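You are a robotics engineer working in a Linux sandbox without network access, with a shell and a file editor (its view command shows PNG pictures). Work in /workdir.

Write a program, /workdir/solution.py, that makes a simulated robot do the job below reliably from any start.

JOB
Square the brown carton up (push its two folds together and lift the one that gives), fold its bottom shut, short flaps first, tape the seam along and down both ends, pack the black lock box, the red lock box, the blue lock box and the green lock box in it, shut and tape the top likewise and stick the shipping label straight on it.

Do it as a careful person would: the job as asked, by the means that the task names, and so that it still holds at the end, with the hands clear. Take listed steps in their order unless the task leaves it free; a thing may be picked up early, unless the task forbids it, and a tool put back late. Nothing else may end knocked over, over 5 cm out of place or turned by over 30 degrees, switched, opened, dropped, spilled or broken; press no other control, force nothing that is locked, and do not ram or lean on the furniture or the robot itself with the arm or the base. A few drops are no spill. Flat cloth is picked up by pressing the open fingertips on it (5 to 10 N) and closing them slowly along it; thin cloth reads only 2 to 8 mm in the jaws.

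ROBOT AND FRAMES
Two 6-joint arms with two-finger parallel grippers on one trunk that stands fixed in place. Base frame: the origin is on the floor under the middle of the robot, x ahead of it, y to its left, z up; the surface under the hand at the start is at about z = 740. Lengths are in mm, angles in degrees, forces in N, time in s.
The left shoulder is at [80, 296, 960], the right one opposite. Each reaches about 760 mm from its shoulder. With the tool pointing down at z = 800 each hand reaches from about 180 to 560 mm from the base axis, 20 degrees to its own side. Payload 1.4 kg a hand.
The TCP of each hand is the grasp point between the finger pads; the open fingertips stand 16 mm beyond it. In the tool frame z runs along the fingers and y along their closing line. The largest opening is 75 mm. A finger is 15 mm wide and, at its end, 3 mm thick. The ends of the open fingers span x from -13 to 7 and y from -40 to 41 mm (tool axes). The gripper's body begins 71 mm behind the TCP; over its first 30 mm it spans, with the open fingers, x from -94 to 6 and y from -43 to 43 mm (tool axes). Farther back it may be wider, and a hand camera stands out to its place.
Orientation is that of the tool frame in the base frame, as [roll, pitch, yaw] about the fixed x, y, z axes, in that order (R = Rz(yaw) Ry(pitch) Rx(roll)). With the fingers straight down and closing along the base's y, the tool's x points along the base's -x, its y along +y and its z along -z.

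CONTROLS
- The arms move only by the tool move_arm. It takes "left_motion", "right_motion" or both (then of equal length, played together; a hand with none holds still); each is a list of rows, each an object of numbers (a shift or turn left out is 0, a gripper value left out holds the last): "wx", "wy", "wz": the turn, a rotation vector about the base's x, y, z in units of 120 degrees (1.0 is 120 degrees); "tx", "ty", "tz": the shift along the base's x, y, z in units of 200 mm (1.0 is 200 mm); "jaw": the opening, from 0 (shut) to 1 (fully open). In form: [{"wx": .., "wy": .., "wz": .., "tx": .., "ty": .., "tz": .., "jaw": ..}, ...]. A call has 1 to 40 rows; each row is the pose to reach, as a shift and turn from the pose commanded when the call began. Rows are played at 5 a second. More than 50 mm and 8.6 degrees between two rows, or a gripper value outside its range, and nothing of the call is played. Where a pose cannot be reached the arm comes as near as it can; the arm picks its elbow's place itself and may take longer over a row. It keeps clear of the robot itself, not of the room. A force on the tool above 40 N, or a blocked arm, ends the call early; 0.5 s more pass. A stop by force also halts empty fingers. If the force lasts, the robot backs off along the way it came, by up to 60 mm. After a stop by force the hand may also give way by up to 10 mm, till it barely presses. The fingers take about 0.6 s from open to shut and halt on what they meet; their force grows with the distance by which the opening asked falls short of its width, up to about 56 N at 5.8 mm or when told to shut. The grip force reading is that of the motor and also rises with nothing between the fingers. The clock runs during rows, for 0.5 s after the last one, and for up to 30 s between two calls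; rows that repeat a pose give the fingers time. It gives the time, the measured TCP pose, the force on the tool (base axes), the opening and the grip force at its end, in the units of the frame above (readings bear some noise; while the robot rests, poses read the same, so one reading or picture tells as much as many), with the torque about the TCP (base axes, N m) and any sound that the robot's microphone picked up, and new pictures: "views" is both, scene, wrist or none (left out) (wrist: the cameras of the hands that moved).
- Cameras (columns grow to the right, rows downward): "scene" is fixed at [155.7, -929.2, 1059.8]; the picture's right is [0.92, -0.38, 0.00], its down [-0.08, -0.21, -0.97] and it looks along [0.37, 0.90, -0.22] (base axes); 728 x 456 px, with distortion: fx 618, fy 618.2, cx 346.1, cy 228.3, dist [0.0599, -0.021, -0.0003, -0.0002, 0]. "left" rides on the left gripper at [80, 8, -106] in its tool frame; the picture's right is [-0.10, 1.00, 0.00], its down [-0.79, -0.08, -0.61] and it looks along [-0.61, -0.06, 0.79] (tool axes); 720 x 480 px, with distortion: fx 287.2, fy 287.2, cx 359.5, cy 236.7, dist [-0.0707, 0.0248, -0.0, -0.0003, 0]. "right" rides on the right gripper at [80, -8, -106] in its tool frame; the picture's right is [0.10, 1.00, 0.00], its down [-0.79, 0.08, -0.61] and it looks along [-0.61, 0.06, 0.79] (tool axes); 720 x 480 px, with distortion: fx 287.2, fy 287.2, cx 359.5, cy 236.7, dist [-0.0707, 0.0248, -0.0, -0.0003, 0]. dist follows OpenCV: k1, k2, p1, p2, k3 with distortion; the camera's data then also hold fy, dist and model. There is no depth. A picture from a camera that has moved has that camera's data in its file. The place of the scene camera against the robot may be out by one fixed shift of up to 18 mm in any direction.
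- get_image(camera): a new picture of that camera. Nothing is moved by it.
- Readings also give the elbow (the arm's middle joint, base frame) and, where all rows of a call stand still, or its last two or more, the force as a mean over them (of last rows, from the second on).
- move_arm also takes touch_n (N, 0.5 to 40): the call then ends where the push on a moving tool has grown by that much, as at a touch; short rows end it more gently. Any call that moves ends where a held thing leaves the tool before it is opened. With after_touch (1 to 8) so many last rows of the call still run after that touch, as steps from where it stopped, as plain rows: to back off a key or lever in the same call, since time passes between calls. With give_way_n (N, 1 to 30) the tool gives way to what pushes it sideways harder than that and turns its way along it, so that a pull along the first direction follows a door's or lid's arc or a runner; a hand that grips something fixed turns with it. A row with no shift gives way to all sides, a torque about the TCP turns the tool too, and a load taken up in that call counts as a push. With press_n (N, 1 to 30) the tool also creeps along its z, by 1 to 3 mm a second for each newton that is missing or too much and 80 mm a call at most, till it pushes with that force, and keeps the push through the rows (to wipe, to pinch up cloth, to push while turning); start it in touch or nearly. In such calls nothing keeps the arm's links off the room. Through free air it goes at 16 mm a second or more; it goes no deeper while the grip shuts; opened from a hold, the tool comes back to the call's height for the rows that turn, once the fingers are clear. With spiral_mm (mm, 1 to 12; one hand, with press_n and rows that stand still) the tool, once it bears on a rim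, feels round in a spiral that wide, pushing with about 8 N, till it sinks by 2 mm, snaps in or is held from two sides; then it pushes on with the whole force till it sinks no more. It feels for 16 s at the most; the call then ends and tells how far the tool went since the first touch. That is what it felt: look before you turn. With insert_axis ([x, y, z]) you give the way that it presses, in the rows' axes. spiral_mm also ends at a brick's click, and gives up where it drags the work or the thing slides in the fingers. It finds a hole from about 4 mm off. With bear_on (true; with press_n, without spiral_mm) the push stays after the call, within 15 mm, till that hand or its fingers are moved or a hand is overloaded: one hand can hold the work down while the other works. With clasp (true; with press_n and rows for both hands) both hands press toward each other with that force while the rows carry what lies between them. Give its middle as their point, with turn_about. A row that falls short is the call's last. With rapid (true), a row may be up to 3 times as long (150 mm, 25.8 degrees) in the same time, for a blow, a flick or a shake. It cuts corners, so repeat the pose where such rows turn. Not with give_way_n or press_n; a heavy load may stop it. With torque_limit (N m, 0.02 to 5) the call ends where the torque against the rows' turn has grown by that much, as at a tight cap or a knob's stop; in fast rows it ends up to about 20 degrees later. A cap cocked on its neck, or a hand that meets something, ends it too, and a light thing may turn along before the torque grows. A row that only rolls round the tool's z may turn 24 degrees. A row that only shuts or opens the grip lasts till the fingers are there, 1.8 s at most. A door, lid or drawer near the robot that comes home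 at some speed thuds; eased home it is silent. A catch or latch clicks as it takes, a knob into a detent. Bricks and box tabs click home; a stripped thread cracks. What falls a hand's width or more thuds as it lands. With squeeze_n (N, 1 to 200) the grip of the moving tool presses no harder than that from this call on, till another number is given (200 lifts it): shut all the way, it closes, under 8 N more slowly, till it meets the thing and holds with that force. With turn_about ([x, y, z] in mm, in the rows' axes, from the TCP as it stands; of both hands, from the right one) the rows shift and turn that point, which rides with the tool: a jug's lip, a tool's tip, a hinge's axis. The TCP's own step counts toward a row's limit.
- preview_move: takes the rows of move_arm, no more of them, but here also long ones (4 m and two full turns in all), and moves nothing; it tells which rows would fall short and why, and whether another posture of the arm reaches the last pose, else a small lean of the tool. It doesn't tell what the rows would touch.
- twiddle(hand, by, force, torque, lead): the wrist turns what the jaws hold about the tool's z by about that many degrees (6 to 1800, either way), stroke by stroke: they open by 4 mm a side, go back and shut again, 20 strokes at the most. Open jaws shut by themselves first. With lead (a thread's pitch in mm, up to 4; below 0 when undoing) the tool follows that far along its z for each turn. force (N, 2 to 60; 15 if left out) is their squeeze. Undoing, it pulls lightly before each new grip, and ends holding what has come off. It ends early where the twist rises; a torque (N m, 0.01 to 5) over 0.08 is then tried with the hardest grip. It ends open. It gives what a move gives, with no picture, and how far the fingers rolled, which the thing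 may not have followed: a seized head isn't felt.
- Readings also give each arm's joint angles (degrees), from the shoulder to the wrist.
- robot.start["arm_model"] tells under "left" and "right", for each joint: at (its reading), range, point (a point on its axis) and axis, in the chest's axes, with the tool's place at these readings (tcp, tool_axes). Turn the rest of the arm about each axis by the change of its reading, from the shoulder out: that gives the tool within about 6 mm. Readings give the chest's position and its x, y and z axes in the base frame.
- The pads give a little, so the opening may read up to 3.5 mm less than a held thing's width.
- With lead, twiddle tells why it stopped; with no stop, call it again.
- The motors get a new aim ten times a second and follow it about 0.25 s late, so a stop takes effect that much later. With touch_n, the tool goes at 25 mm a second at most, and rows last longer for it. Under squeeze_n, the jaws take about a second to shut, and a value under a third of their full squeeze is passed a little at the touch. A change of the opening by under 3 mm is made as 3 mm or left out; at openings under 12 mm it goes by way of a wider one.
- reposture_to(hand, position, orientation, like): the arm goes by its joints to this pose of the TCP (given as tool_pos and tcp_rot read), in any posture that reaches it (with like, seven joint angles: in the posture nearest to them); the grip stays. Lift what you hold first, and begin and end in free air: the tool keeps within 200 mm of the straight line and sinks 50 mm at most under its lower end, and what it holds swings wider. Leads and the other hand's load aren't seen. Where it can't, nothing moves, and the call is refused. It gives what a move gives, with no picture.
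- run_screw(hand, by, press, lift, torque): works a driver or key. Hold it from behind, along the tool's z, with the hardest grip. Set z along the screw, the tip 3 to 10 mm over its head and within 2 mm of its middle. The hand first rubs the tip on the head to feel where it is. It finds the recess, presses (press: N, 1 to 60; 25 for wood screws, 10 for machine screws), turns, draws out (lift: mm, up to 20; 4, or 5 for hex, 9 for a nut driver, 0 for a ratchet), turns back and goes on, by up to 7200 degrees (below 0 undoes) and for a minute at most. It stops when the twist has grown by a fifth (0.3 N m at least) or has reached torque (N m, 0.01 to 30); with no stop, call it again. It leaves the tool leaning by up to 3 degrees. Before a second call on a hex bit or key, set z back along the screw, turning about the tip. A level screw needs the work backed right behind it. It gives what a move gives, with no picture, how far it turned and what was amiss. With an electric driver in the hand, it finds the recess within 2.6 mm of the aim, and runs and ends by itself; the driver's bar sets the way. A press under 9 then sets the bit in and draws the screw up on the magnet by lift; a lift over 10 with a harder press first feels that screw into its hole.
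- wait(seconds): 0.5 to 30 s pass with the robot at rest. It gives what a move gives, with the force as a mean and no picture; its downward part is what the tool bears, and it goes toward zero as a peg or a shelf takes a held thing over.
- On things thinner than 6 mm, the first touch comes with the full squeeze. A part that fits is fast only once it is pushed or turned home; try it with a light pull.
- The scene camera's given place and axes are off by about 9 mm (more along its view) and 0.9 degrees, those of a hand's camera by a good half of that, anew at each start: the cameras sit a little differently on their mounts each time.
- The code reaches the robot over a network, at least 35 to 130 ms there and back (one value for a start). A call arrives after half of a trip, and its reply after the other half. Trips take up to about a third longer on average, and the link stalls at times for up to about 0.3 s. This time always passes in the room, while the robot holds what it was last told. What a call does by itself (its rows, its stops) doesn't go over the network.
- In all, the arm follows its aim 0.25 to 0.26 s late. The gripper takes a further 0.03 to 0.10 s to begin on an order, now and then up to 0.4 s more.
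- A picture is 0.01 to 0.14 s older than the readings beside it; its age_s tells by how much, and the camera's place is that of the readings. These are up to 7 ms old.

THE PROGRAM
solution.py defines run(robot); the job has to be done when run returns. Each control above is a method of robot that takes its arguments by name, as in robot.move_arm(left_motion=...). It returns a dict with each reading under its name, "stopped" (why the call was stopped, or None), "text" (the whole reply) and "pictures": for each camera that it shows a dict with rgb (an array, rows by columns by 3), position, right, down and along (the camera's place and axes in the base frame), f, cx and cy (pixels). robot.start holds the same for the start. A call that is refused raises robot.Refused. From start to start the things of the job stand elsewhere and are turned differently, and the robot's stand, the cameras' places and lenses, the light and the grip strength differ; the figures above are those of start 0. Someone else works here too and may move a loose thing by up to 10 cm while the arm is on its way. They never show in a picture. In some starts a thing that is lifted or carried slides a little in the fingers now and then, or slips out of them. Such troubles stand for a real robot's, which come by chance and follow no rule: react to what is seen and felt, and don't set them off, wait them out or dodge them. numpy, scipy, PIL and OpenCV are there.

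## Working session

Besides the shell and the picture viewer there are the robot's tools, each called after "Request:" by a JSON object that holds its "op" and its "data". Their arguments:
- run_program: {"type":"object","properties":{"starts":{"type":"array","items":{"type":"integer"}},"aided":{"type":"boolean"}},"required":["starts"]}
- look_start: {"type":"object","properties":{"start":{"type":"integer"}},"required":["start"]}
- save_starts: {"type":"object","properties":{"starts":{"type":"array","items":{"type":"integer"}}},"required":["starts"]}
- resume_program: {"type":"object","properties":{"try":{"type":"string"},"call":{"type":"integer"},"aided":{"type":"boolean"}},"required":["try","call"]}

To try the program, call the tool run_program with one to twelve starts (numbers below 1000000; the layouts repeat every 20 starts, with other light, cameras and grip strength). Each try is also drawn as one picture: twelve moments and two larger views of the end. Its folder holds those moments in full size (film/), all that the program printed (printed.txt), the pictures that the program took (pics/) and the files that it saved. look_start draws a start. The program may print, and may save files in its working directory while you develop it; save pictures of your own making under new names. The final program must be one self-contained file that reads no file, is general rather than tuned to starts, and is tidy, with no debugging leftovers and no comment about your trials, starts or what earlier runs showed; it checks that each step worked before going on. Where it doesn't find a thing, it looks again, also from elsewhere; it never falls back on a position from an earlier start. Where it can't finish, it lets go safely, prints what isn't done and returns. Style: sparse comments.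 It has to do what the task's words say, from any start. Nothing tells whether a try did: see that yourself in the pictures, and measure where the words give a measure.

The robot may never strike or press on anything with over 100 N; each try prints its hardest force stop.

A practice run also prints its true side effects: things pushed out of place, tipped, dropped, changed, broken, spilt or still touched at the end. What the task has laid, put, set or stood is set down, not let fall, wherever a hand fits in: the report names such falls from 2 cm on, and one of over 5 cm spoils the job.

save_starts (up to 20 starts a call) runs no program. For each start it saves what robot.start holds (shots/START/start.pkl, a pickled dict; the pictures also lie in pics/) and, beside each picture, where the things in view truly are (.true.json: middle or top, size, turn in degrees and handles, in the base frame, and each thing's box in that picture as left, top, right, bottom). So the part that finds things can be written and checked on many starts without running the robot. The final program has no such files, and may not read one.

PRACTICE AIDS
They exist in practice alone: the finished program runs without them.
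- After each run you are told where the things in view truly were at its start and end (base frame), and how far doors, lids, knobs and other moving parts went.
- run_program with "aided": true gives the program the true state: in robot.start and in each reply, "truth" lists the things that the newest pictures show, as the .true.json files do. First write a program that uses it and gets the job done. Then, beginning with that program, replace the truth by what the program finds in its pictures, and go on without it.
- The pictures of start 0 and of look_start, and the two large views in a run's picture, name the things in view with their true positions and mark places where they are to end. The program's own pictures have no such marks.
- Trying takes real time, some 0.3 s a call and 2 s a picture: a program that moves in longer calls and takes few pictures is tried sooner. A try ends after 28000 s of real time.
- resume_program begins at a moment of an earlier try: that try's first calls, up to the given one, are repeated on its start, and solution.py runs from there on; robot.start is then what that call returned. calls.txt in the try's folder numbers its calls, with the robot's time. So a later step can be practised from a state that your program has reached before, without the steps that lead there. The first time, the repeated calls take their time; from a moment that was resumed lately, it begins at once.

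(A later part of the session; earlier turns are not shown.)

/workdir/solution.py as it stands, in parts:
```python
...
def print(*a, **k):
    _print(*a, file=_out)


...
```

```bash
cd /workdir; cat dev/find.py; cat dev/rig.py; cat dev/e50.py dev/e56.py
```

```text
LONG, WIDE, TALL, FLAP, CARD = 223., 153., 91., 75., 3.5
SIDES, WORK_YAW = (0, 90, 180, 270), 39
OPEN, SHUT = (0, 0, 0, 0), (90, 90, 90, 90)


def carton_pose(x, y, yaw, height=None):
    """The middle of the carton's walls, z toward the end that is worked on: standing, or (no height) lying with that end toward the robot."""
    if height is None:
        return pose([x, y, TABLE + (WIDE + CARD) / 2], turn(Z, yaw) @ turn(Y, -90))
    return pose([x, y, TABLE + height], turn(Z, yaw))


def flap_pose(side, angle):
    """A flap's frame in the carton's: origin on its crease, z toward its edge, x outward. Side is the wall's bearing."""
    across, up = (WIDE / 2, TALL / 2) if side % 180 == 0 else (LONG / 2, TALL / 2 - CARD)
    return pose(R=turn(Z, side)) @ pose([across, 0, up], turn(-Y, angle))


def outline(below):
    return np.transpose(combinations([-WIDE / 2 - 2, WIDE / 2 + 2], [-LONG / 2 - 2, LONG / 2 + 2], [-TALL / 2 - below, TALL / 2 + FLAP]))


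def carton_blocks(K, flaps, below):
    blocks = {'carton inside': block(K, [-WIDE / 2, -LONG / 2, -TALL / 2 - below], [WIDE / 2, LONG / 2, TALL / 2])}
    for side, angle in zip(SIDES, flaps):
        half = (LONG if side % 180 == 0 else WIDE) / 2
        blocks[f'carton wall {side}'] = block(K @ flap_pose(side, 0), [-2, -half, -TALL - below], [2, half, 0])
        blocks[f'carton flap {side:03}'] = block(K @ flap_pose(side, angle), [-2, 2 - half, 0], [2, half - 2, FLAP])
    return blocks


def carton_shape(lying, below, shut=False):
    """Values: x, y, yaw, how far the walls are out of square, and the angles of the four flaps."""
    def faces(p):
        c, s = np.cos(np.radians(p[3])), np.sin(np.radians(p[3]))
        out = []
        for side, angle in zip(SIDES, p[4:]):
            half, F = (LONG if side % 180 == 0 else WIDE) / 2, flap_pose(side, 0)
            low = F[2, 3] + TALL / 2 + below - CARD * (side % 180 > 0 and below == FLAP)
            out += [apply(F, rectangle(-low, 0, -half - 1.5, half + 1.5, CARD / 2)[:, ::-1]),
                    apply(flap_pose(side, angle), rectangle(0, FLAP, 2 - half, half - 2, CARD / 2 * shut)[:, ::-1])]
        K = shifted(carton_pose(*p[:3]), (c - 1) * WIDE / 2 * Z) if lying else carton_pose(*p[:3], TALL / 2 + below)
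        return apply(K, np.array(out) @ np.array([[c, s, 0], Y, Z]))
    return Shape(faces, [like_card], 12, [30, 30, 15, 15 if lying else 3 if below == FLAP else .5] + [2 if shut else 12] * 4)


def merit(fit):
    return fit[1] ** 2 * fit[2]


LOOKS = ((330, 330, 1010, 0, 12, 0, 0), (300, 400, 1000, 40, 15, 0, 0), (330, 300, 980, -50, 20, 0, 0), (400, 330, 950, -75, 40, 0, 0),
         (380, 200, 930, -17, 5, 0, 100), (430, 200, 980, -20, 30, -25, 0), (500, 100, 940, -24, 45, 0, 90), (380, 60, 960, -30, 20, 10, 0),
         (320, 120, 1030, -10, 30, 0, 0), (420, 120, 960, 35, 25, 0, 0), (370, 40, 920, -40, 5, 0, -100), (480, 40, 940, -32, 45, 0, -90),
         (330, 240, 920, 0, 25, -30, 0), (370, 440, 990, 25, 5, 0, 0), (190, 530, 1020, 55, 2, 0, 0))
BOX = np.array([95., 56., 36.])
COLOURS = ('black', 'red', 'blue', 'green')


class Seeing(Body):
    """Knows where the things are, and looks for them."""

    def __init__(self, robot):
        super().__init__(robot)
        self.carton, self.taped, self.packed = None, 0, []

    def seen(self, past_load=True):
        views = [self.view(h) for h in HANDS if h in self.reply.get('pictures', {})]
        for view in views:
            arm, other = self.arms[view.hand], self.other(view.hand)
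            view.hide_balls(*other.balls(other.now))
            if past_load:
                view.hide_balls(apply(arm.now, arm.held[:, :3]), arm.held[:, 3] + 6)
        return views

    def sweep(self, looks):
        views = []
        for i in range(len(looks)):
            goals = {}
            for h, k in (('right', i), ('left', (i + len(looks) // 2) % len(looks))):
                x, y, z, yaw, tilt, side, roll = looks[k]
                s = SIDE[h]
                T = pose([60, 300 * s, 0], turn(Z, -s * np.arange(0, 81, 4))) @ pose([x - 60, (y - 300) * s, z], facing(yaw * s, tilt, side * s, roll * s))
                goals[h] = T[np.argmax(block_gap(*self.arms[h].balls(T, 0), *self.blocks['wall']) > 5)]
            self.travel(**goals, hold=2, jaw={h: 0 for h in HANDS}, views='wrist')
            views += self.seen()
        return views

    def survey(self):
        """Pictures of the table from many sides, which also tell how the arms truly stand."""
        self.blocks['unknown'] = block(pose(), [-500, -900, 0], [900, 900, TABLE + 110])
        self.blocks['wall'] = block(pose(), [-500, 410, 0], [1500, 900, 2000])
        views = self.seen()
        for looks in (LOOKS, np.add(LOOKS, [-25, 10, -10, 8, 5, 0, 0])[::2]):
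            views += self.sweep(looks)
            missing = self.take_stock(views) if calibrate(views, self.arms) else ['table']
            if not missing:
                del self.blocks['unknown']
                self.find_gun()
                self.home = self.gun
                return views
        raise Failed('not found: ' + ', '.join(missing))

    def take_stock(self, views):
        def found(shape, z, middle, span, turns, least, count=1):
            plan = Plan(views, TABLE + z)
            fits = [shape.fit([plan], p) for p in shape.search([plan], np.array(middle, float), span, turns, count)]
            return [p for p, share, length in sorted(fits, key=lambda f: f[2]) if share > least], plan

        self.top = table_outline(Plan(views, TABLE, 3.))
        corners = cv2.approxPolyDP(self.top, 15, True)[:, 0].astype(float)
        for a, b in zip(corners, np.roll(corners, -1, 0)):
            if norm(b - a) > 200 and abs(wrap(bearing(b - a) - 160)) < 45:
                self.blocks['wall'] = block(place([*a, bearing(b - a)]), [-1500, -500, 0], [1500, -8, 2000])
        self.boxes, self.label, self.flat, self.gun = {}, None, None, None
        for p in found(LABEL_TOP, 75, [540, 80, -90], (320, 400), np.arange(-90, 90, 7.5), .85, 2)[0]:
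            self.put_label(place(p))
        places, plan = found(BOX_TOP, 36, [480, 60, 0], (340, 420), np.arange(0, 180, 7.5), .85, 8)
        for p in places:
            if self.label is None or norm(p[:2] - self.label[:2, 3]) > 75:
                self.put_box(box_colour([plan], place(p)), place(p))
        for p in found(FLAT_CARTON, 10, [420, -80, 0], 240, np.arange(-90, 90, 5), .65)[0]:
            self.put_flat(place(p))
        for p in found(GUN, 52, [350, -400, 0], (350, 300), np.arange(-90, 90, 6), .4, 2)[0]:
            self.put_gun(place(p))
        some = [v for v in views if v.hand == 'right'][::2]
        p, share, length = LEAFLET.fit(views, LEAFLET.search(some, np.array([680, -320, -110.]), (250, 330), np.arange(-60, 61, 6))[0])
        if share > .4:
            self.blocks['leaflet'] = block(place(p) @ pose(-98 * Y, turn(X, -30)), [-212, 0, -5], [212, 150, 302])
            self.leaflet = place(p)  # dev
        things = {'label': self.label, 'carton': self.flat, 'tape gun': self.gun, **{c + ' box': self.boxes.get(c) for c in COLOURS}}
        return [name for name, F in things.items() if F is None]

    def on_table(self, P):
        """How far inside the table's edge these points lie."""
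        corners = self.top[:, 0].astype(float)
        inward = unit(np.roll(corners, -1, 0) - corners) @ [[0, 1], [-1, 0]]
        return (P[..., :2] @ inward.T - (corners * inward).sum(1)).min(-1)

    def watch(self, target, hands=HANDS, far=330., rise=55., swing=0.):
        """Pictures of a point, each from as near to the wanted distance and direction as there is room."""
        azimuth, height, roll, out = combinations(np.arange(-60, 61, 15), np.arange(35, 86, 10), np.arange(-60, 61, 20), [.7, .85, 1, 1.2])
        line, goals = turn(-Y, 17) @ Z, {}
        for h in hands:
            other, toward = self.other(h), bearing(target - [60, 300 * SIDE[h], 0])
            R = facing(toward + azimuth, 73 - height) @ turn(line, roll)
            T = pose(target, R) @ pose(-far * out[:, None] * line - [80, 8 * SIDE[h], -106])
            bonus = -np.abs(height - rise) / 3 - np.abs(azimuth - swing * SIDE[h]) / 8 - np.abs(roll) / 10 - 20 * np.abs(out - 1)
            with other.supposing(q=other.joints(goals[other.hand]) if goals else other.q):
                goals.update({h: T[i] for score, i in self.ranked(h, T[:, None], (), None, bonus, False, 40, 40)[:1]})
        if not goals:
            return []
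        self.travel(**goals, hold=2, views='wrist')
        return self.seen()

    def find(self, name, target, spot, views=(), hands=HANDS, far=330., wide=None):
        """What spot makes of the given pictures or of new ones from several sides; failing that, what wide makes of the table all round."""
        around = [target + 200 * heading(a) for a in range(0, 360, 60)]
        looks = [(spot, None)] + [(spot, (target, hands, far + more, *side)) for more, *side in ((0, 55), (70, 70, 30), (100, 45, -30))]
        for spot, look in looks + [(wide, (p, HANDS, far + 70, 65)) for p in around if wide and self.on_table(p) > 0]:
            views = self.watch(*look) if look else views
            for some in [views] * bool(views) + [[view] for view in views] * (len(views) > 1):
                found = spot(some)
                if found is not None:
                    return found
        raise Failed(f'the {name} cannot be found')

    def find_flat(self, views=()):
        """Like the other finders: true where the thing is still near the place that it was known at."""
        def spot(views):
            fits = []
            for shape in (FLAT_CARTON, *AJAR_CARTONS):
                p = shape.spot(views, placing(C), (.75, 450), 150, np.arange(-84, 85, 6))
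                fits += [] if p is None else [(*shape.fit(views, p), shape.faces(p)[..., 2].max() - TABLE)]
                if fits and fits[-1][1] > .86:
                    break
            print('   flat fits', [(f[0].round(), round(f[1], 2), round(f[2]), f[3]) for f in fits])  # dev
            return max(fits, key=merit, default=None)

        C = self.flat
        p, share, length, height = self.find('flat carton', apply(C, -75 * Y), spot, views, far=380.)
        self.put_flat(place(p), height)
        return near(C, self.flat, 12, 4)

    def find_box(self, colour, views=(), hands=HANDS):
        def spot(views, span=130):
            return BOX_TOP.spot(views, placing(B), (.8, 130), span, np.arange(-90, 90, 7.5), lambda p: box_colour(views, place(p)) == colour)

        B = self.boxes[colour]
        self.put_box(colour, place(self.find(colour + ' box', apply(B, 36 * Z), spot, views, hands, wide=lambda views: spot(views, 340))))
        return near(B, self.boxes[colour], 12, 8)

    def find_gun(self, views=()):
        def spot(views, span=130):
            fits = []
            for shape, rest, least in rests:
                p = shape.spot(views, placing(F), (least, 300), span, np.arange(-180, 180, 6), lambda p: self.on_table(p) > -20)
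                if p is not None:
                    p, share, length = shape.fit(views, p)
                    fits.append((share ** 3 * length, place(p) @ rest))
                    if share > .88 and near(F, fits[-1][1], 130, 20):
                        break
            return max(fits, key=lambda f: f[0])[1] if fits else None

        F = self.gun
        rests = sorted(GUN_RESTS, key=lambda r: -r[1][2, :3] @ F[2, :3])
        if not (views and rests[0][0].stays(views, placing(F @ inv(rests[0][1])))):
            self.put_gun(self.find('tape gun', apply(F, [-30, 0, 30]), spot, (), ('right',), 300., lambda views: spot(views, 340)))
        return near(F, self.gun, 10, 5)

    @property
    def overturned(self):
        return self.gun[2, 2] < -.5

    @property
    def lying(self):
        return self.carton[2, 2] < .5

    @property
    def shut(self):
        return min(self.flaps.values()) > 80

    @property
    def carton_place(self):
        return np.array([*self.carton[:2, 3], bearing(self.carton[:3, 1]) - 90])

    def put_fitted(self, p, lying, below):
        if not lying and abs(wrap(p[2] - WORK_YAW)) > 90:
            p = np.r_[p[:2], p[2] + 180, p[3], np.roll(p[4:], 2)]
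        self.shear = p[3]
        self.put_carton(carton_pose(*p[:3], None if lying else TALL / 2 + below), p[4:], below)

    def find_carton(self, views=(), hands=HANDS):
        K, guess = self.carton, [*self.carton_place, self.shear, *self.flaps.values()]
        shape = carton_shape(self.lying, self.below, self.shut)
        self.shape = shape  # dev
        if not (views and shape.stays(views, guess)):
            p = self.find('carton', K[:3, 3], lambda views: shape.spot(views, guess, (.6, 400)), (), hands, 380.)
            self.put_fitted(p, self.lying, self.below)
        return near(K, self.carton, 10, 4)

    def inspect_carton(self, upset=True):
        """Finds the carton however its flaps stand and, if it may have been upset, however it has come to rest."""
        below, postures = 2 if self.taped else FLAP, [(self.lying, self.below, self.flaps.values())]
        if upset:
            postures += [(False, below, flaps) for flaps in (OPEN, (0, 70, 0, 70), (45, 80, 45, 80))]
            postures += [] if self.packed else [(True, below, OPEN), (False, FLAP, SHUT)]

        def spot(views):
            fits = []
            for lying, below, flaps in postures:
                shape = carton_shape(lying, below, min(flaps) > 80)
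                p = shape.spot(views, [*self.carton_place, 0, *flaps], (.3, 300), 140)
                fits += [] if p is None else [(*shape.fit(views, p), lying, below)]
            best = max(fits, key=merit, default=(None, 0))
            for k in range(4, 8) if fits else ():
                tries = [np.where(np.arange(8) == k, angle, best[0]) for angle in (0, 22, 45, 68, 90)]
                best = max([best] + [(*carton_shape(*best[3:], min(p[4:]) > 80).fit(views, p), *best[3:]) for p in tries], key=merit)
            print('   inspect', self.count, [(round(f[1], 2), round(f[2])) for f in fits], best)  # dev
            return best if best[1] > .6 else None

        p, share, length, lying, below = self.find('carton', self.carton[:3, 3], spot, far=400.)
        self.put_fitted(p, lying, below)
        self.state()  # dev

    def arrive(self, goals, find, **options):
        """Travels to the goals and looks from there whether the thing to be handled is still in its place."""
        self.travel(**goals, hold=2, views='wrist', **options)
        if not find(self.seen()):
            return False
        away = {h: T for h, T in goals.items() if not near(self.arms[h].goal, T, 5, 5)}
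        if away:
            self.travel(**away, hold=2, views='wrist', **options)
        return True

    def put_box(self, colour, B):
        self.boxes[colour] = B
        self.blocks[colour] = block(B, BOX * [-.5, -.5, 0], BOX * [.5, .5, 1])

    def put_gun(self, F):
        self.gun = F
        self.blocks['gun roll'] = block(F, [-19, -47, 0], [89, 61, 58])
        self.blocks['gun handle'] = block(F, [-153, -31, 0], [0, -7, 48])
        self.blocks['gun head'] = block(F, [60, -64, 0], [154, -20, 58])

    def put_label(self, F):
        self.label = F
        self.blocks['feeder'] = block(F, [-60, -33, 0], [60, 86, 75])
        self.blocks['label'] = block(F, [-38, -57, 72], [38, 57, 76])

    def put_flat(self, C, height=11):
        self.flat = C
        self.blocks['carton'] = block(C, [-122, -262, 0], [122, 112, height + 2])

    def put_carton(self, K, flaps=OPEN, below=FLAP):
        for colour in self.packed:
            self.put_box(colour, K @ inv(self.carton) @ self.boxes[colour])
        self.carton, self.flaps, self.below = K, dict(zip(SIDES, flaps)), below
        self.blocks.pop('carton', None)
        self.blocks.update(carton_blocks(K, flaps, below))


import pickle, time, copy, threading, os
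np.set_printoptions(precision=1, suppress=True, linewidth=200, legacy='1.25')
_out = open('out.txt', 'a', buffering=1)
_print = print
LIMIT = [1500]


def _watch():
    while time.process_time() < LIMIT[0]:
        time.sleep(5)
    _print('watchdog', flush=True)
    os._exit(3)


threading.Thread(target=_watch, daemon=True).start()


def print(*a, **k):
    _print(*a, file=_out)


class Dev:
    """Logging and resuming."""
    quiet = False

    def resume(self, src=None, cal=None):
        self.log, self.shots = [], {}
        if src and os.path.exists(f'/workdir/runs/{src}/log2.pkl'):
            self.log = [l for l in pickle.load(open(f'/workdir/runs/{src}/log2.pkl', 'rb')) if l['reply']['time'] <= self.reply['time'] + .01]
            for h in HANDS:
                self.arms[h].__dict__.update(copy.deepcopy(self.log[-1]['arms'][h]))
            self.__dict__.update(copy.deepcopy(self.log[-1].get('memo', {})))
            self.count = self.log[-1]['n']
        elif src:
            old = [l for l in pickle.load(open(f'/workdir/runs/{src}/log.pkl', 'rb')) if l[2]['time'] <= self.reply['time'] + .01]
            self.count = old[-1][0]
            for h in HANDS:
                arm = self.arms[h]
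                arm.aim = old[-1][1][h]
                arm.lead = ik(h, arm.aim)[0] - arm.q
        else:
            self.count = 0
        if cal:
            for h, p in pickle.load(open(f'/workdir/dev/{cal}.pkl', 'rb')).items():
                self.arms[h].par = p
        Body.take(self, self.reply)
        self.blocks.update(FURNITURE)
        self.__dict__.setdefault('known', {}).update({t['name']: t for t in self.reply.get('truth', [])})
        self.t0 = time.time()
        print('resumed', self.count, self.reply['time'])
        return self

    def take(self, reply):
        before = {h: self.arms[h].read for h in HANDS}
        Body.take(self, reply)
        self.count += 1
        for t in reply.get('truth', []):
            was = self.__dict__.setdefault('known', {}).get(t['name'])
            if was and 'pivot' not in t and 'inside' not in t['name'] and norm(np.subtract(t['centre'], was['centre'])) > 9 and not any(s in t['name'] for s in (str(self.carrying), 'label' * (self.left.load is not None) or '?')):
                print('   MOVED', self.count, t['name'], np.subtract(t['centre'], was['centre']), round(wrap(t.get('yaw', 0) - was.get('yaw', 0))), t.get('tilt'))
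        self.__dict__.setdefault('known', {}).update({t['name']: t for t in reply.get('truth', [])})
        extra = [k + ': ' + str(v) for k, v in reply.items() if v and not any(s in k for s in (
            'tool_pos', 'tcp_rot', 'force', 'torque', 'width', 'joint', 'elbow', 'chest', 'text', 'time', 'truth', 'pictures'))]
        s = f"#{self.count} t={reply['time']} ({time.time() - self.t0:.0f})"
        for h, a in self.arms.items():
            if apart(before[h], a.read)[0] > .25 or np.any(a.push):
                p = apply(a.now, a.point)
                s += f" | {h[0]} {p} err {p - apply(a.goal, a.point)} F {a.exerted()} w {a.width}"
        if not self.quiet or extra:
            print(s, *extra)
        memo = {k: v for k, v in self.__dict__.items() if k in getattr(self, 'MEMO', ())}
        self.log.append({'n': self.count, 'arms': {h: copy.deepcopy(a.__dict__) for h, a in self.arms.items()}, 'memo': copy.deepcopy(memo),
                         'reply': {k: v for k, v in reply.items() if k not in ('pictures', 'text')}})
        for h in reply.get('pictures') or {}:
            if h in HANDS:
                self.shots[self.count, h] = {k: v for k, v in self.view(h).__dict__.items() if k not in ('rgb', 'free')} | {'width': self.arms[h].width}
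                cv2.imwrite(f'c{self.count:03d}_{h}.png', reply['pictures'][h]['rgb'][..., 2::-1])
            else:
                cv2.imwrite(f'c{self.count:03d}_{h}.png', reply['pictures'][h]['rgb'][..., 2::-1])

    def save(self):
        pickle.dump(self.log, open('log2.pkl', 'wb'))
        pickle.dump(self.shots, open('shots.pkl', 'wb'))

    def truth(self):
        return {t['name'].replace('brown carton ', ''): t for t in self.reply.get('truth', [])}

    def carton_true(self, end='bottom'):
        T, P, Q = self.truth(), [], []
        s = 1 if end == 'bottom' else -1
        for n, t in T.items():
            w = n.split()
            if n == 'brown carton':
                P.append([-76.5, 0, 0]); Q.append(t['centre'])
            elif 'pivot' in t and w[0] in ('front', 'back', 'left', 'right'):
                c = {'front': [-76.5, 0, 46], 'back': [76.5, 0, 46], 'left': [0, 111.5, 42], 'right': [0, -111.5, 42]}[w[0]]
                P.append([c[0], c[1], c[2] * {'wall': 0, 'bottom': 1, 'top': -1}[w[1]]]); Q.append(t['centre' if w[1] == 'wall' else 'pivot'])
        if len(P) < 3:
            return None
        P, Q = np.array(P, float) * [s, 1, s], np.array(Q, float)
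        R = Rotation.align_vectors(Q - Q.mean(0), P - P.mean(0))[0].as_matrix()
        return pose(Q.mean(0) - R @ P.mean(0), R)

    def state(self, *a):
        T, K = self.truth(), self.carton_true()
        print('    ', *a, K is not None and f"K {K[:3, 3]} yaw {bearing(K[:3, 1]) - 90:.1f}" + (f" z {K[:3, 2].round(2).tolist()}" if abs(K[2, 2]) < .9995 else ''),
              *[''.join(w[0] for w in k.split()[:2]) + '=' + str(round(t['now'])) for k, t in sorted(T.items()) if 'now' in t and (abs(t['now']) > 2.5 and k not in ('back wall', 'left wall'))])


class Rig(Dev, Packer):
    MEMO = ("seam", "bias", "trim", "end", "grip", "flaps", "below", 'carton', 'blocks', 'gun', 'boxes', 'label', 'notes', 'start', 'known', 'top', 'flat', 'shear',
            'leaflet', 'home', 'work', 'gauge', 'rest', 'todo', 'packed', 'zone', 'carrying', 'gun_used', 'stage', 'seat', 'sounds', 'labelled', 'taped')
    first, last = 0, 99

    def do(self, first=0, last=99):
        self.first, self.last, self.quiet = first, last, True
        self.taped = max(self.taped, (first > 4) + (first > 7))
        self.work_through()

    def survey(self):
        super().survey()
        self.frame()
        self.stay('left', 'right')

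    def frame(self):
        """Turn and shift from the true frame into the calibrated one, from the things as first found."""
        P, Q = [], []
        for n, F in [(c + ' lock box', B) for c, B in self.boxes.items()] + [('shipping label', self.label), ('brown carton', self.flat), ('blue tape gun', self.gun)]:
            if n in self.known:
                P.append([*self.known[n]['centre'][:2], 0]); Q.append([*F[:2, 3], 0])
        P, Q = np.array(P), np.array(Q)
        R = turn(Z, rotvec(Rotation.align_vectors(Q - Q.mean(0), P - P.mean(0))[0].as_matrix())[2] * 0 + np.degrees(np.arctan2(np.cross(P - P.mean(0), Q - Q.mean(0))[:, 2].sum(), ((P - P.mean(0)) * (Q - Q.mean(0))).sum())))
        self.gauge = pose(Q.mean(0) - R @ P.mean(0), R)
        print('gauge', round(bearing(R[:, 0]), 2), (Q - P).mean(0)[:2], 'left over', np.abs(apply(self.gauge, P) - Q).max())

    def against(self, name, F, shape, offset=0, period=360):
        t = {t['name']: t for t in self.reply.get('truth', [])}.get(name)
        fits = [(round(f[1], 2), round(f[2])) for f in getattr(shape, 'fits', [])]
        e = t and placing(F) - placing(self.gauge @ place([*t['centre'][:2], t['yaw'] + offset]))
        print('  found', self.count, name, placing(F), fits, 'err', t and np.r_[e[:2], wrap(e[2], period)], (t or {}).get('tilt') or '')

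    def find_flat(self, *a, **k):
        r = super().find_flat(*a, **k); self.against('brown carton', self.flat, FLAT_CARTON, 90); return r

    def find_gun(self, *a, **k):
        r = super().find_gun(*a, **k); 'gauge' in self.__dict__ and self.against('blue tape gun', self.gun, GUN_PLATE if self.overturned else GUN); return r

    def find_box(self, c, *a, **k):
        r = super().find_box(c, *a, **k); self.against(c + ' lock box', self.boxes[c], BOX_TOP, 0, 180); return r

    def find_carton(self, *a, **k):
        r = super().find_carton(*a, **k)
        K, C = self.carton_true('top' if self.below < FLAP else 'bottom'), self.carton
        K = K is not None and self.gauge @ K
        print('  found', self.count, 'carton', C[:3, 3], round(bearing(C[:3, 1]) - 90, 1), 'shear', round(self.shear, 1), np.array(list(self.flaps.values())).round(),
              [(round(f[1], 2), round(f[2])) for f in self.shape.fits], 'err', K is not False and np.r_[(C - K)[:3, 3], wrap(bearing(C[:3, 1]) - bearing(K[:3, 1]), 180)])
        self.state()
        return r

    def show_box(self, h, colour):
        t = self.truth().get(colour + ' lock box')
        B = self.arms[h].now @ inv(self.grip)
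        print('   box', self.count, colour, self.arms[h].width, t and ('err', apply(B, 18 * Z) - apply(self.gauge, t['centre']), round(wrap(bearing(B[:3, 0]) - t['yaw'] - bearing(self.gauge[:3, 0]), 180), 1), t['tilt']), 'F', self.arms[h].exerted())

    def show_gun(self, held=True):
        t = self.truth().get('blue tape gun')
        if not held:
            return print('   flip', self.count, self.right.now[:3, 3], self.right.width, self.reply['right_finger_force'], t and (t['centre'], t['yaw'], t['tilt'], t['foot_top_z']), self.right.exerted())
        F = self.right.now @ inv(self.grip)
        print('   gun', self.count, self.right.width, t and ('err', apply(F, 29 * Z) - apply(self.gauge, t['centre']), round(wrap(bearing(F[:3, 0]) - t['yaw'] - bearing(self.gauge[:3, 0])), 1), t['tilt']), 'F', self.right.exerted())

    def show_label(self):
        t, G = self.truth().get('shipping label'), self.label_place()
        print('   label', self.count, self.left.width, t and (apply(inv(G) @ self.gauge, t['centre']), round(wrap(t['yaw'] + bearing(self.gauge[:3, 0]) - bearing(G[:3, 0]), 180), 1), t['tilt'], np.array(t['foot_top_z']) - G[2, 3]), 'F', self.left.exerted() @ G[:3, :3])

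    def show_packed(self):
        K, T = self.carton_true('top'), self.truth()
        at = lambda K, F: np.r_[(inv(K) @ F)[:2, 3], wrap(bearing((inv(K) @ F)[:3, 0]) - 90, 180)]
        K = K is not None and (K if K[:3, 0] @ self.carton[:3, 0] > 0 else K @ pose(R=turn(Z, 180)))
        for c in self.packed:
            t = T.get(c + ' lock box')
            print('   packed', c, at(self.carton, self.boxes[c]), 'true', t and K is not False and (at(K, place([*t['centre'][:2], t['yaw']])), t['centre'][2], t['tilt']))

    def wall_angle(self):
        return 180 - self.truth()['back wall']['now']


def run(robot):
    g = Rig(robot).resume(*SRC)
    try:
        main(g)
    except Failed as e:
        print('FAILED', e)
    except Exception:
        import traceback
        print(traceback.format_exc())
    finally:
        g.save()


SRC = (None, None)


def main(g):
    g.do()


SRC = ('089_start260', None)


def main(g):
    g.quiet = True
    g.inspect_carton(False)
    g.set_up()
    g.fold()
```

```bash
cd /workdir; sed -n 1,80p runs/094_start312/calls.txt | cut -c1-220; ls runs/094_start312/pics | grep png | tr '\n' ' '
```

```text
1 2.6 s move_arm
2 4.9 s move_arm
3 8.6 s move_arm
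4 10.7 s move_arm
5 13.4 s move_arm
6 17.7 s move_arm
7 22.0 s move_arm
8 25.8 s move_arm
9 27.4 s move_arm
10 29.7 s move_arm
11 33.2 s move_arm
12 35.8 s move_arm
13 38.5 s move_arm
14 42.8 s move_arm
15 47.1 s move_arm
16 70.0 s move_arm
17 76.5 s move_arm
18 79.6 s move_arm
19 83.8 s move_arm
20 85.2 s move_arm
21 86.6 s move_arm
22 87.5 s move_arm
23 89.7 s move_arm
24 91.2 s move_arm
25 92.0 s move_arm
26 93.0 s move_arm
27 96.2 s move_arm
28 100.4 s move_arm
29 102.5 s move_arm
30 104.0 s move_arm
31 105.2 s move_arm
32 106.3 s move_arm
33 107.9 s move_arm
34 109.5 s move_arm
35 111.9 s move_arm
36 113.3 s move_arm
37 114.6 s move_arm
38 115.6 s move_arm
39 116.9 s move_arm
40 117.9 s move_arm
41 120.3 s move_arm
42 122.4 s move_arm
43 131.1 s move_arm
44 136.5 s move_arm
45 140.4 s move_arm
46 142.2 s move_arm
47 145.6 s move_arm
48 149.9 s move_arm
49 153.1 s move_arm
50 154.9 s move_arm
51 158.5 s move_arm
52 160.3 s move_arm
53 163.4 s move_arm
54 165.8 s move_arm
55 166.8 s move_arm
56 168.2 s move_arm
57 169.9 s move_arm
58 172.8 s move_arm
59 176.5 s move_arm
60 177.9 s move_arm
61 179.2 s move_arm
62 180.2 s move_arm
63 181.9 s move_arm
64 183.3 s move_arm
65 185.7 s move_arm
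66 187.2 s move_arm
67 188.4 s move_arm
68 189.5 s move_arm
69 190.7 s move_arm
70 191.7 s move_arm
71 194.3 s move_arm
72 196.3 s move_arm
73 205.0 s move_arm
74 210.4 s move_arm
75 214.3 s move_arm
76 216.1 s move_arm
77 218.2 s move_arm
78 225.3 s move_arm
79 228.3 s move_arm
80 232.4 s move_arm
000_left.png 000_right.png 000_scene.png 001_left.png 001_right.png 002_left.png 002_right.png 003_left.png 003_right.png 005_left.png 005_right.png 006_left.png 006_right.png 007_left.png 007_right.png 009_left.png 009_right.png 010_left.png 010_right.png 012_left.png 012_right.png 013_left.png 013_right.png 014_left.png 014_right.png 016_left.png 016_right.png 017_left.png 017_right.png 019_left.png 019_right.png 020_left.png 020_right.png 022_right.png 024_left.png 024_right.png 037_left.png 037_right.png 039_left.png 039_right.png 061_left.png 061_right.png 064_left.png 064_right.png 067_left.png 071_left.png 072_left.png 077_left.png 078_left.png 078_right.png 098_left.png 098_right.png 101_left.png 101_right.png 103_left.png 105_left.png 105_right.png 106_left.png 106_right.png 107_left.png 107_right.png 109_left.png 109_right.png 110_left.png 110_right.png 111_left.png 111_right.png 113_left.png 113_right.png 114_left.png 114_right.png 115_left.png 115_right.png 123_left.png 125_left.png 125_right.png 126_left.png 126_right.png 127_left.png 127_right.png 128_left.png 128_right.png 129_left.png 129_right.png 131_left.png 131_right.png 132_left.png 132_right.png 133_left.png 133_right.png 135_left.png 135_right.png 143_left.png 144_left.png 144_right.png 145_left.png 145_right.png 146_left.png 146_right.png 147_left.png 147_right.png 149_left.png 149_right.png 150_left.png 150_right.png 151_left.png 151_right.png 152_left.png 152_right.png 154_left.png 154_right.png 161_left.png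 163_left.png 163_right.png 164_left.png 164_right.png 165_left.png 165_right.png 166_left.png 166_right.png 167_left.png 167_right.png 169_left.png 169_right.png 170_left.png 170_right.png 171_left.png 171_right.png 172_left.png 172_right.png 180_left.png 181_left.png 181_right.png 182_left.png 182_right.png 183_left.png 183_right.png 185_left.png 185_right.png 186_left.png 186_right.png 187_left.png 187_right.png 188_left.png 188_right.png 189_left.png 189_right.png 190_left.png 190_right.png 
```

```bash
cd /workdir; cat dev/show.sh; sed -n '/STEP 2/,/STEP 3/p' runs/095_start312/out.txt | cut -c1-260
```

```text
#!/bin/bash
# show.sh run first last: log lines between two call numbers
awk -v a="$2" -v b="$3" '{n=-1} /^#[0-9]+ /{n=substr($1,2)+0} /^ +(MOVED |found |box |gun |label )?[0-9]+ /{n=($1+0>0)?$1+0:$2+0} /^STEP/{n=$(NF-2)+0} n>=0{c=n} c>=a && c<=b {print}' /workdir/runs/$1/out.txt | sed -E 's/([0-9]\.[0-9][0-9])[0-9]{3,}/\1/g; s/\. / /g; s/\.\]/]/g; s/ +/ /g; s/\[ /[/g; s/ \]/]/g; s/[fblr]b=90 //g; s/ stops so far.*//; s/ t=[0-9.]+ \([0-9]+\)//' | grep -E "${G:-.}" | cut -c1-${W:-220}
STEP 2 squaring the carton up 17 81.2 25
square [411.9 -37.1  24.1] [] [(15.0, 136)] -999
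square [457.2 -50.8   4.1] [(15.575, 9)] [(12.056801413927626, 210)] 45.49166666666667
square [445.2 -50.8   4.1] [(15.575, 5)] [(12.583333333333332, 235)] 46.325
square [457.2 -50.8   4.1] [(15.575, 9)] [(12.056801413927626, 210)] 45.49166666666667
square [457.2 -50.8   4.1] [(15.575, 9)] [(12.056801413927626, 210)] 45.49166666666667
square [457.2 -50.8   4.1] [(15.575, 9)] [(12.056801413927626, 210)] 45.49166666666667
square [457.2 -50.8   4.1] [(15.575, 9)] [(12.056801413927626, 210)] 45.49166666666667
   flat fits [(array([410., -37.,  24.]), 0.98, 1783, 11.0)]
  found 18 brown carton [410.2 -36.5  23.9] [(0.98, 1792)] err None 
drag [410.2 -36.5  23.9] [457.2 -50.8   4.1] right 15.0 120 0 0 -75
   MOVED 28 brown carton [ 32. -13.   0.] -8 0
   flat fits [(array([442., -52.,  16.]), 0.98, 2200, 11.0)]
  found 28 brown carton [441.8 -52.2  16.1] [(0.98, 2188)] err [-2.4 -2.5  0.1] 
square [441.8 -52.2  16.1] [(15.575, 3)] [(13.5, 113)] 48.325
   flat fits [(array([446., -50.,  16.]), 0.95, 1272, 11.0)]
  found 29 brown carton [446.2 -50.1  16. ] [(0.95, 1271)] err [ 2.1 -0.4 -0. ] 
skim left 1.4 1.882131889075822
pin 4.5 1.4 2.6 [-113.8   38.2    4. ]
skim right 1.1 3.654441775394048
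     lift 5 [-1.5  4.4  1.4] [ 3.6 -1.7 -0.1] K [ 465.1 -112.7  785.6] yaw 10.2 z [-0.98, -0.19, 0.05] rw=28
     K [462.8 -91.6 805.3] yaw 14.1 z [-0.97, -0.24, -0.01] rw=54
walls [452.9 -43.4  15.6   0.5  -2.2  -1.3 -11.2  -3.3] 0.9106518638935537 1580.8916357192093 91.2
  found 48 carton [448.1 -44.6 818.2] 15.5 shear 1.3 [-1. -1. -4. -1.] [(0.94, 3143)] err [-0.6 -0.6 -0.6  0. ]
     K [449.5 -44.3 818.8] yaw 15.4 z [-0.96, -0.27, -0.0] rw=91
shear 1.3272705056742338
STEP 3 standing it on end 48 157.7 31
```

```bash
cd /workdir; grep -h -E '^pin ' runs/09[0-5]_start*/out.txt runs/08[5-9]_start*/out.txt | cut -c1-100 | awk '{print}' | head -100 | column -c 200
```

```text
bash: column: command not found
```

```bash
cd /workdir; for f in runs/09[0-5]_start*/out.txt runs/08[0-9]_start*/out.txt; do n=$(grep -c -E '^pin ' $f); [ $n -gt 0 ] && { echo -n "$(basename $(dirname $f)): "; grep -E '^pin |^walls|^ +lift ' $f | sed -E 's/^walls \[[^]]*\] (0\.[0-9]{2})[0-9]* ([0-9]+)[.0-9]* /W \1 /; s/^ +lift ([0-9.]+) .*rw=([0-9]+).*/L\1:\2/; s/^ +lift ([0-9.]+) .*/L\1:0/; s/ +/ /g' | cut -c1-50 | tr '\n' '|'; echo; }; done | cut -c1-250
```

```text
093_start280: pin 4.5 1.8 2.9 [-114.7 38.9 4.7]|L5:31|W 0.90 91.9|
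093_start281: pin 4.5 2.6 3.3 [-115.7 39.6 5.9]|L5:30|W 0.88 91.9|
093_start282: pin 4.5 3.5 2.8 [-114.3 39.7 6.3]|L5:31|W 0.91 91.0|
093_start283: pin 4.5 2.3 3.3 [-114.6 68.2 5.6]|L5:30|W 0.95 91.9|
093_start284: pin 4.5 2.0 2.8 [-116.2 35.8 4.8]|L5:28|W 0.90 91.9|
093_start286: pin 4.5 1.8 3.3 [-114.5 39.2 5.1]|L5:31|W 0.91 91.9|
093_start288: pin 4.5 2.9 0.5 [-113.7 42.1 3.3]|pin 5.4 3.5 0.1 [-114.1 44.1 3.6]|pin 6.300000000000001 3.6 2.6 [-113.4 73.3 6.2]|L5:31|W 0.94 91.9|
093_start291: pin 4.5 0.2 4.3 [-113.8 66.8 4.6]|L5:30|W 0.85 91.9|
093_start292: pin 4.5 1.2 2.2 [-115.4 40. 3.4]|L5:28|W 0.90 89.9|
093_start293: pin 4.5 3.5 5.7 [-113.1 94.4 9.3]|pin 3.7 3.4 6.4 [-114.3 93.3 9.8]|pin 2.9000000000000004 3.3 2.4 [-115.2 94.7 5.6]|L5:15|W 0.94 91.9|
093_start294: pin 4.5 3.0 2.4 [-117.7 36.6 5.4]|L5:29|W 0.90 90.8|
093_start299: pin 4.5 3.7 1.8 [-115.8 42.1 5.5]|L5:30|W 0.92 91.2|
095_start305: pin 4.5 1.2 2.2 [-116.9 36.2 3.4]|L5:30|W 0.95 91.9|
095_start311: pin 4.5 0.8 3.1 [-114.6 67.3 3.9]|L5:30|W 0.85 91.9|
095_start312: pin 4.5 1.4 2.6 [-113.8 38.2 4. ]|L5:28|W 0.91 91.2|
081_start227: pin 4.5 4.5 3.3 [-116. 37. 7.8]|W 0.78 91.9|
081_start228: pin 4.5 3.9 -0.0 [-117.2 43. 3.9]|pin 5.8 3.5 2.1 [-115.3 41.4 5.6]|W 0.90 91.9|
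081_start229: pin 4.5 2.3 2.4 [-115.5 71. 4.7]|W 0.86 91.9|
081_start230: pin 4.5 3.6 3.1 [-115.4 36.8 6.7]|W 0.82 91.9|
081_start232: pin 4.5 2.2 3.1 [-115.4 39.1 5.3]|W 0.85 91.9|
081_start233: pin 4.5 2.4 2.8 [-114.7 95.2 5.2]|W 0.93 91.9|
081_start234: pin 4.5 1.4 3.5 [-116.5 36.2 5. ]|W 0.89 91.6|
081_start235: pin 4.5 3.3 3.1 [-114.7 38.5 6.4]|W 0.87 91.8|
081_start236: pin 4.5 3.4 2.9 [-114.7 70.5 6.3]|W 0.96 91.7|
081_start237: pin 4.5 2.9 3.1 [-114.8 68.3 5.9]|W 0.88 88.7|
081_start239: pin 4.5 1.3 1.9 [-117.9 40.2 3.2]|W 0.88 91.9|
082_start0: pin 4.5 2.9 2.2 [-115.3 38.8 5.1]|W 0.82 91.9|
082_start11: pin 4.5 0.3 3.1 [-114.7 37.5 3.4]|W 0.41 2.0|pin 3.5 0.5 3.0 [-116.5 36.9 3.5]|W 0.39 2.0|pin 2.5 0.5 2.7 [-114.1 37.2 3.2]|W 0.41 2.0|pin 2.5 0.5 0.5 [-115.8 36.9 1.1]|pin 3.8 0.3 2.9 [-114.5 38.3 3.1]|W 0.41 2.0|pin 2.8 0.3 0.4 [-116.5
082_start13: pin 4.5 3.1 6.2 [-113.2 95.2 9.3]|pin 3.5 3.4 2.9 [-114.7 95.8 6.3]|W 0.94 91.4|
082_start14: pin 4.5 2.2 3.3 [-116.3 37.2 5.5]|W 0.88 91.6|
082_start19: pin 4.5 1.8 0.7 [-118.5 39.8 2.6]|pin 5.8 1.8 1.6 [-117.5 39.6 3.4]|W 0.20 2.0|pin 4.8 2.0 -0.1 [-119.9 39.6 1.9]|pin 6.1 2.0 8.0 [-113. 40.3 10. ]|pin 5.1 1.9 8.5 [-112. 40.8 10.3]|pin 4.1 1.6 2.9 [-117.2 40.2 4.6]|W 0.84 78.1|W 0.84 81
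082_start3: pin 4.5 2.4 3.0 [-114. 68.1 5.4]|W 0.94 91.3|
082_start5: pin 4.5 3.1 2.7 [-116.5 34.2 5.8]|W 0.90 91.9|
085_start247: pin 4.5 4.1 2.5 [-116.1 39.6 6.6]|W 0.68 132.7|W 0.66 134.6|W 0.64 134.1|
085_start249: pin 4.5 2.4 2.9 [-115.9 70.5 5.4]|W 0.31 3.6999999999999886|pin 4.5 2.1 1.8 [-116.7 44.7 3.9]|W 0.74 92.0|
085_start250: pin 4.5 3.1 2.8 [-113.8 68.2 5.9]|W 0.93 91.9|
085_start251: pin 4.5 1.8 3.5 [-113.8 37.3 5.3]|W 0.88 91.9|
085_start252: pin 4.5 2.3 -0.2 [-116. 43.2 2.1]|pin 5.4 3.4 2.6 [-115.4 40.7 6. ]|W 0.86 90.8|
085_start253: pin 4.5 2.2 3.2 [-115.3 95.9 5.4]|W 0.87 91.7|
085_start255: pin 4.5 1.8 3.3 [-115.4 37.7 5. ]|W 0.87 91.7|
085_start256: pin 4.5 4.2 2.7 [-114.5 40.7 6.9]|W 0.84 90.8|
085_start257: pin 4.5 3.3 5.6 [-114. 67. 8.9]|pin 3.7 2.9 3.0 [-114.1 69. 5.9]|W 0.85 89.4|
085_start258: pin 4.5 1.7 2.2 [-117.1 71.5 4. ]|W 0.87 91.9|
085_start259: pin 4.5 2.9 2.7 [-115.8 40.9 5.6]|W 0.91 91.9|
089_start248: pin 4.5 2.7 2.5 [-114.7 69.5 5.2]|W 0.07 2.0|pin 4.5 3.8 2.3 [-112.9 73.6 6.2]|W 0.92 91.9|
089_start251: pin 4.5 1.4 3.1 [-114.6 37.1 4.5]|W 0.36 2.0|pin 4.5 1.7 2.8 [-113.5 38.6 4.5]|W 0.36 2.0|pin 4.5 1.6 2.7 [-115.3 38. 4.3]|W 0.37 2.0|pin 4.5 1.7 2.6 [-112.8 37.7 4.3]|W 0.40 2.0|pin 4.5 1.5 3.0 [-114.5 38.1 4.5]|W 0.38 2.0|pin 4.5 1.5 
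089_start256: pin 4.5 3.6 4.9 [-113.8 95.4 8.5]|W 0.92 87.4|W 0.95 89.2|
089_start260: pin 4.5 2.1 3.2 [-115.6 38.4 5.4]|W 0.36 2.0|pin 4.5 1.8 3.3 [-114.1 37.3 5.1]|W 0.38 2.0|pin 4.5 2.0 2.4 [-116.3 38.3 4.4]|W 0.35 2.0|pin 4.5 2.3 0.5 [-118.7 38.8 2.8]|pin 5.4 2.0 3.2 [-114.7 38. 5.2]|W 0.40 2.0|pin 5.4 2.2 2.0 [-116.8
089_start261: pin 4.5 2.4 3.2 [-115.4 38.9 5.6]|W 0.86 91.9|
089_start262: pin 4.5 4.3 2.8 [-115.3 38. 7.1]|W 0.83 91.9|
089_start263: pin 4.5 2.3 3.4 [-113.9 68.3 5.7]|W 0.92 91.8|
089_start264: pin 4.5 2.3 2.9 [-115.2 92.2 5.2]|W 0.86 91.9|
089_start265: pin 4.5 2.1 2.7 [-116.7 35.8 4.8]|W 0.80 91.9|
089_start267: pin 4.5 3.5 2.3 [-116.1 39.1 5.8]|W 0.81 91.9|
089_start270: pin 4.5 2.9 2.7 [-113.9 93.5 5.6]|W 0.93 91.8|
089_start278: pin 4.5 3.2 2.4 [-115.5 70. 5.7]|W 0.86 91.9|
```

```bash
cd /workdir; cat > dev/probe.py <<'E'
import numpy as np, cv2
def run(robot):
    r = robot.start
    print(r['time'], 'L', r['left_tool_pos'], r['left_tcp_rot'], r['left_contact_force'], 'R', r['right_tool_pos'], r['right_tcp_rot'])
    T = {}
    for c in ('scene', 'left', 'right'):
        q = robot.get_image(camera=c)
        cv2.imwrite(f'p_{c}.png', q['pictures'][c]['rgb'][..., 2::-1])
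        T.update({t['name']: t for t in q.get('truth', [])})
    for n, t in sorted(T.items()):
        if n == 'brown carton' or 'lock box' in n and 'pivot' not in t and 'inside' not in n:
            print(n, t['centre'], t.get('yaw'), t.get('tilt'))
    print({''.join(w[0] for w in n.split()[2:4]): t['now'] for n, t in sorted(T.items()) if 'now' in t and 'carton' in n})
E
cp dev/probe.py solution.py
```

```text
(no output)
```

Request:
{"op": "resume_program", "data": {"try": "094_start312", "call": 34, "aided": true}}

```text
start 312: the program ran to its end; ended at 110 s after 3 calls; force stops 0; side effects: ct carton front bottom is still touched; picture: runs/096_start312/film.png
truly, at the start (base frame, mm): brown carton middle [413.0, -37.0, 742.0], turned -66.0 degrees; black lock box middle [361.0, 239.0, 758.0], turned 33.0 degrees; brown carton inside top [377.0, -53.0, 818.0], turned -66.0 degrees; red lock box middle [391.0, 420.0, 758.0], turned 7.0 degrees; blue lock box middle [494.0, 169.0, 758.0], turned 152.0 degrees; green lock box middle [568.0, 338.0, 758.0], turned -69.0 degrees; shipping label middle [673.0, 209.0, 815.0], turned -86.0 degrees; brown carton left bottom flap middle [326.0, -37.0, 748.0], turned to 0.0 degrees (shut 90.0, open 0.0); brown carton front bottom flap middle [336.0, -70.0, 742.0], turned to 0.0 degrees (shut 90.0, open 0.0); brown carton left wall middle [399.0, -5.0, 748.0], turned to 2.0 degrees (shut 90.0, open 0.0); brown carton back bottom flap middle [396.0, -208.0, 751.0], turned to 0.0 degrees (shut 90.0, open 0.0); brown carton left top flap middle [472.0, 27.0, 748.0], turned to 0.0 degrees (shut 90.0, open 0.0); brown carton front top flap middle [490.0, -3.0, 742.0], turned to 0.0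 degrees (shut 90.0, open 0.0); brown carton back wall middle [473.0, -174.0, 751.0], turned to 178.0 degrees (shut 90.0, open 0.0); brown carton right bottom flap middle [414.0, -238.0, 744.0], turned to -0.0 degrees (shut 90.0, open 0.0); brown carton right wall middle [487.0, -206.0, 744.0], turned to 2.0 degrees (shut 90.0, open 0.0)
truly, at the end (base frame, mm): brown carton middle [447.0, -47.0, 742.0], turned -78.0 degrees; black lock box middle [361.0, 239.0, 758.0], turned 33.0 degrees; brown carton inside top [408.0, -55.0, 819.0], turned -78.0 degrees; red lock box middle [391.0, 420.0, 758.0], turned 7.0 degrees; blue lock box middle [494.0, 169.0, 758.0], turned 152.0 degrees; green lock box middle [568.0, 338.0, 758.0], turned -69.0 degrees; shipping label middle [673.0, 209.0, 815.0], turned -86.0 degrees; brown carton left bottom flap middle [362.0, -29.0, 748.0], turned to 0.0 degrees (shut 90.0, open 0.0); brown carton front bottom flap middle [365.0, -65.0, 742.0], turned to -0.0 degrees (shut 90.0, open 0.0); brown carton left wall middle [440.0, -13.0, 748.0], turned to 2.0 degrees (shut 90.0, open 0.0); blue tape gun middle [487.0, -411.0, 769.0], turned -9.0 degrees; brown carton right wall middle [486.0, -228.0, 744.0], turned to 2.0 degrees (shut 90.0, open 0.0); brown carton right top flap middle [564.0, -211.0, 744.0], turned to -0.0 degrees (shut 90.0, open 0.0); brown carton back wall middle [478.0, -194.0, 751.0], turned to 178.0 degrees (shut 90.0, open 0.0); brown carton back top flap middle [560.0, -176.0, 751.0], turned to 0.0 degrees (shut 90.0, open 0.0); brown carton right bottom flap middle [408.0, -245.0, 744.0], turned to -0.0 degrees (shut 90.0, open 0.0)
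truly, parts that move: brown carton left bottom flap turns from 90 (shut) to 0 (open) degrees: 0 at the start, 0 to 0 on the way, 0 at the end; brown carton front bottom flap turns from 90 (shut) to 0 (open) degrees: 0 at the start, 0 to 0 on the way, -0 at the end; brown carton left wall turns from 90 (shut) to 0 (open) degrees: 2 at the start, 2 to 2 on the way, 2 at the end; brown carton back bottom flap turns from 90 (shut) to 0 (open) degrees: 0 at the start, 0 to 0 on the way, 0 at the end; brown carton left top flap turns from 90 (shut) to 0 (open) degrees: 0 at the start, 0 to 0 on the way, 0 at the end; brown carton front top flap turns from 90 (shut) to 0 (open) degrees: 0 at the start, 0 to 0 on the way, 0 at the end; brown carton back wall turns from 90 (shut) to 0 (open) degrees: 178 at the start, 178 to 178 on the way, 178 at the end; brown carton right bottom flap turns from 90 (shut) to 0 (open) degrees: -0 at the start, -0 to -0 on the way, -0 at the end
109.5 L [308.7, -37.3, 756.6] [155.1, 21.3, 105.6] [-2.7, 2.5, 15.8] R [535.4, -305.5, 849.8] [179.9, 11.9, -165.3]
black lock box [361.0, 239.0, 758.0] 33.0 0
blue lock box [494.0, 169.0, 758.0] 152.0 0
brown carton [447.0, -47.0, 742.0] -78.0 0
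green lock box [568.0, 338.0, 758.0] -69.0 0
red lock box [391.0, 420.0, 758.0] 7.0 0
{'bt': 0.0, 'bw': 178.0, 'fb': -0.0, 'lb': 0.0, 'lw': 2.0, 'rb': -0.0, 'rt': -0.0, 'rw': 2.0}
```

Request:
{"op": "resume_program", "data": {"try": "094_start312", "call": 41, "aided": true}}

```text
start 312: the program ran to its end; ended at 121 s after 3 calls; force stops 0; side effects: ct carton front bottom is still touched; ct carton right is still touched; picture: runs/097_start312/film.png
truly, at the start (base frame, mm): brown carton middle [413.0, -37.0, 742.0], turned -66.0 degrees; black lock box middle [361.0, 239.0, 758.0], turned 33.0 degrees; brown carton inside top [377.0, -53.0, 818.0], turned -66.0 degrees; red lock box middle [391.0, 420.0, 758.0], turned 7.0 degrees; blue lock box middle [494.0, 169.0, 758.0], turned 152.0 degrees; green lock box middle [568.0, 338.0, 758.0], turned -69.0 degrees; shipping label middle [673.0, 209.0, 815.0], turned -86.0 degrees; brown carton left bottom flap middle [326.0, -37.0, 748.0], turned to 0.0 degrees (shut 90.0, open 0.0); brown carton front bottom flap middle [336.0, -70.0, 742.0], turned to 0.0 degrees (shut 90.0, open 0.0); brown carton left wall middle [399.0, -5.0, 748.0], turned to 2.0 degrees (shut 90.0, open 0.0); brown carton back bottom flap middle [396.0, -208.0, 751.0], turned to 0.0 degrees (shut 90.0, open 0.0); brown carton left top flap middle [472.0, 27.0, 748.0], turned to 0.0 degrees (shut 90.0, open 0.0); brown carton front top flap middle [490.0, -3.0, 742.0], turned to 0.0 degrees (shut 90.0, open 0.0); brown carton back wall middle [473.0, -174.0, 751.0], turned to 178.0 degrees (shut 90.0, open 0.0); brown carton right bottom flap middle [414.0, -238.0, 744.0], turned to -0.0 degrees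 (shut 90.0, open 0.0); brown carton right wall middle [487.0, -206.0, 744.0], turned to 2.0 degrees (shut 90.0, open 0.0)
truly, at the end (base frame, mm): brown carton middle [447.0, -47.0, 743.0], turned -78.0 degrees; black lock box middle [361.0, 239.0, 758.0], turned 33.0 degrees; brown carton inside top [406.0, -56.0, 819.0], turned -78.0 degrees; red lock box middle [391.0, 420.0, 758.0], turned 7.0 degrees; blue lock box middle [494.0, 169.0, 758.0], turned 152.0 degrees; green lock box middle [568.0, 338.0, 758.0], turned -69.0 degrees; shipping label middle [673.0, 209.0, 815.0], turned -86.0 degrees; brown carton left bottom flap middle [358.0, -19.0, 782.0], turned to 0.0 degrees (shut 90.0, open 0.0); brown carton front bottom flap middle [365.0, -65.0, 742.0], turned to 1.5 degrees (shut 90.0, open 0.0); brown carton right wall middle [483.0, -219.0, 781.0], turned to 29.7 degrees (shut 90.0, open 0.0); brown carton right top flap middle [561.0, -202.0, 783.0], turned to -0.0 degrees (shut 90.0, open 0.0); brown carton back wall middle [472.0, -175.0, 821.0], turned to 150.3 degrees (shut 90.0, open 0.0); brown carton back top flap middle [554.0, -157.0, 824.0], turned to 0.0 degrees (shut 90.0, open 0.0); brown carton left wall middle [436.0, -2.0, 784.0], turned to 29.7 degrees (shut 90.0, open 0.0); brown carton right bottom flap middle [405.0, -236.0, 778.0], turned to 0.0 degrees (shut 90.0, open 0.0); blue tape gun middle [487.0, -411.0, 769.0], turned -9.0 degrees
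truly, parts that move: brown carton left bottom flap turns from 90 (shut) to 0 (open) degrees: 0 at the start, 0 to 0 on the way, 0 at the end; brown carton front bottom flap turns from 90 (shut) to 0 (open) degrees: 0 at the start, 0 to 1.5 on the way, 1.5 at the end; brown carton left wall turns from 90 (shut) to 0 (open) degrees: 2 at the start, 2 to 29.7 on the way, 29.7 at the end; brown carton back bottom flap turns from 90 (shut) to 0 (open) degrees: 0 at the start, 0 to 0 on the way, 0 at the end; brown carton left top flap turns from 90 (shut) to 0 (open) degrees: 0 at the start, 0 to 0 on the way, 0 at the end; brown carton front top flap turns from 90 (shut) to 0 (open) degrees: 0 at the start, 0 to 0 on the way, 0 at the end; brown carton back wall turns from 90 (shut) to 0 (open) degrees: 178 at the start, 150.3 to 178 on the way, 150.3 at the end; brown carton right bottom flap turns from 90 (shut) to 0 (open) degrees: -0 at the start, -0 to -0 on the way, 0 at the end
120.3 L [309.5, -37.7, 757.1] [155.0, 21.4, 105.3] [-3.2, -0.1, 15.4] R [525.6, -274.9, 830.6] [177.3, 10.7, -166.1]
black lock box [361.0, 239.0, 758.0] 33.0 0
blue lock box [494.0, 169.0, 758.0] 152.0 0
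brown carton [447.0, -47.0, 743.0] -78.0 2
green lock box [568.0, 338.0, 758.0] -69.0 0
red lock box [391.0, 420.0, 758.0] 7.0 0
{'bt': 0.0, 'bw': 150.3, 'fb': 1.5, 'lb': 0.0, 'lw': 29.7, 'rb': 0.0, 'rt': -0.0, 'rw': 29.7}
```

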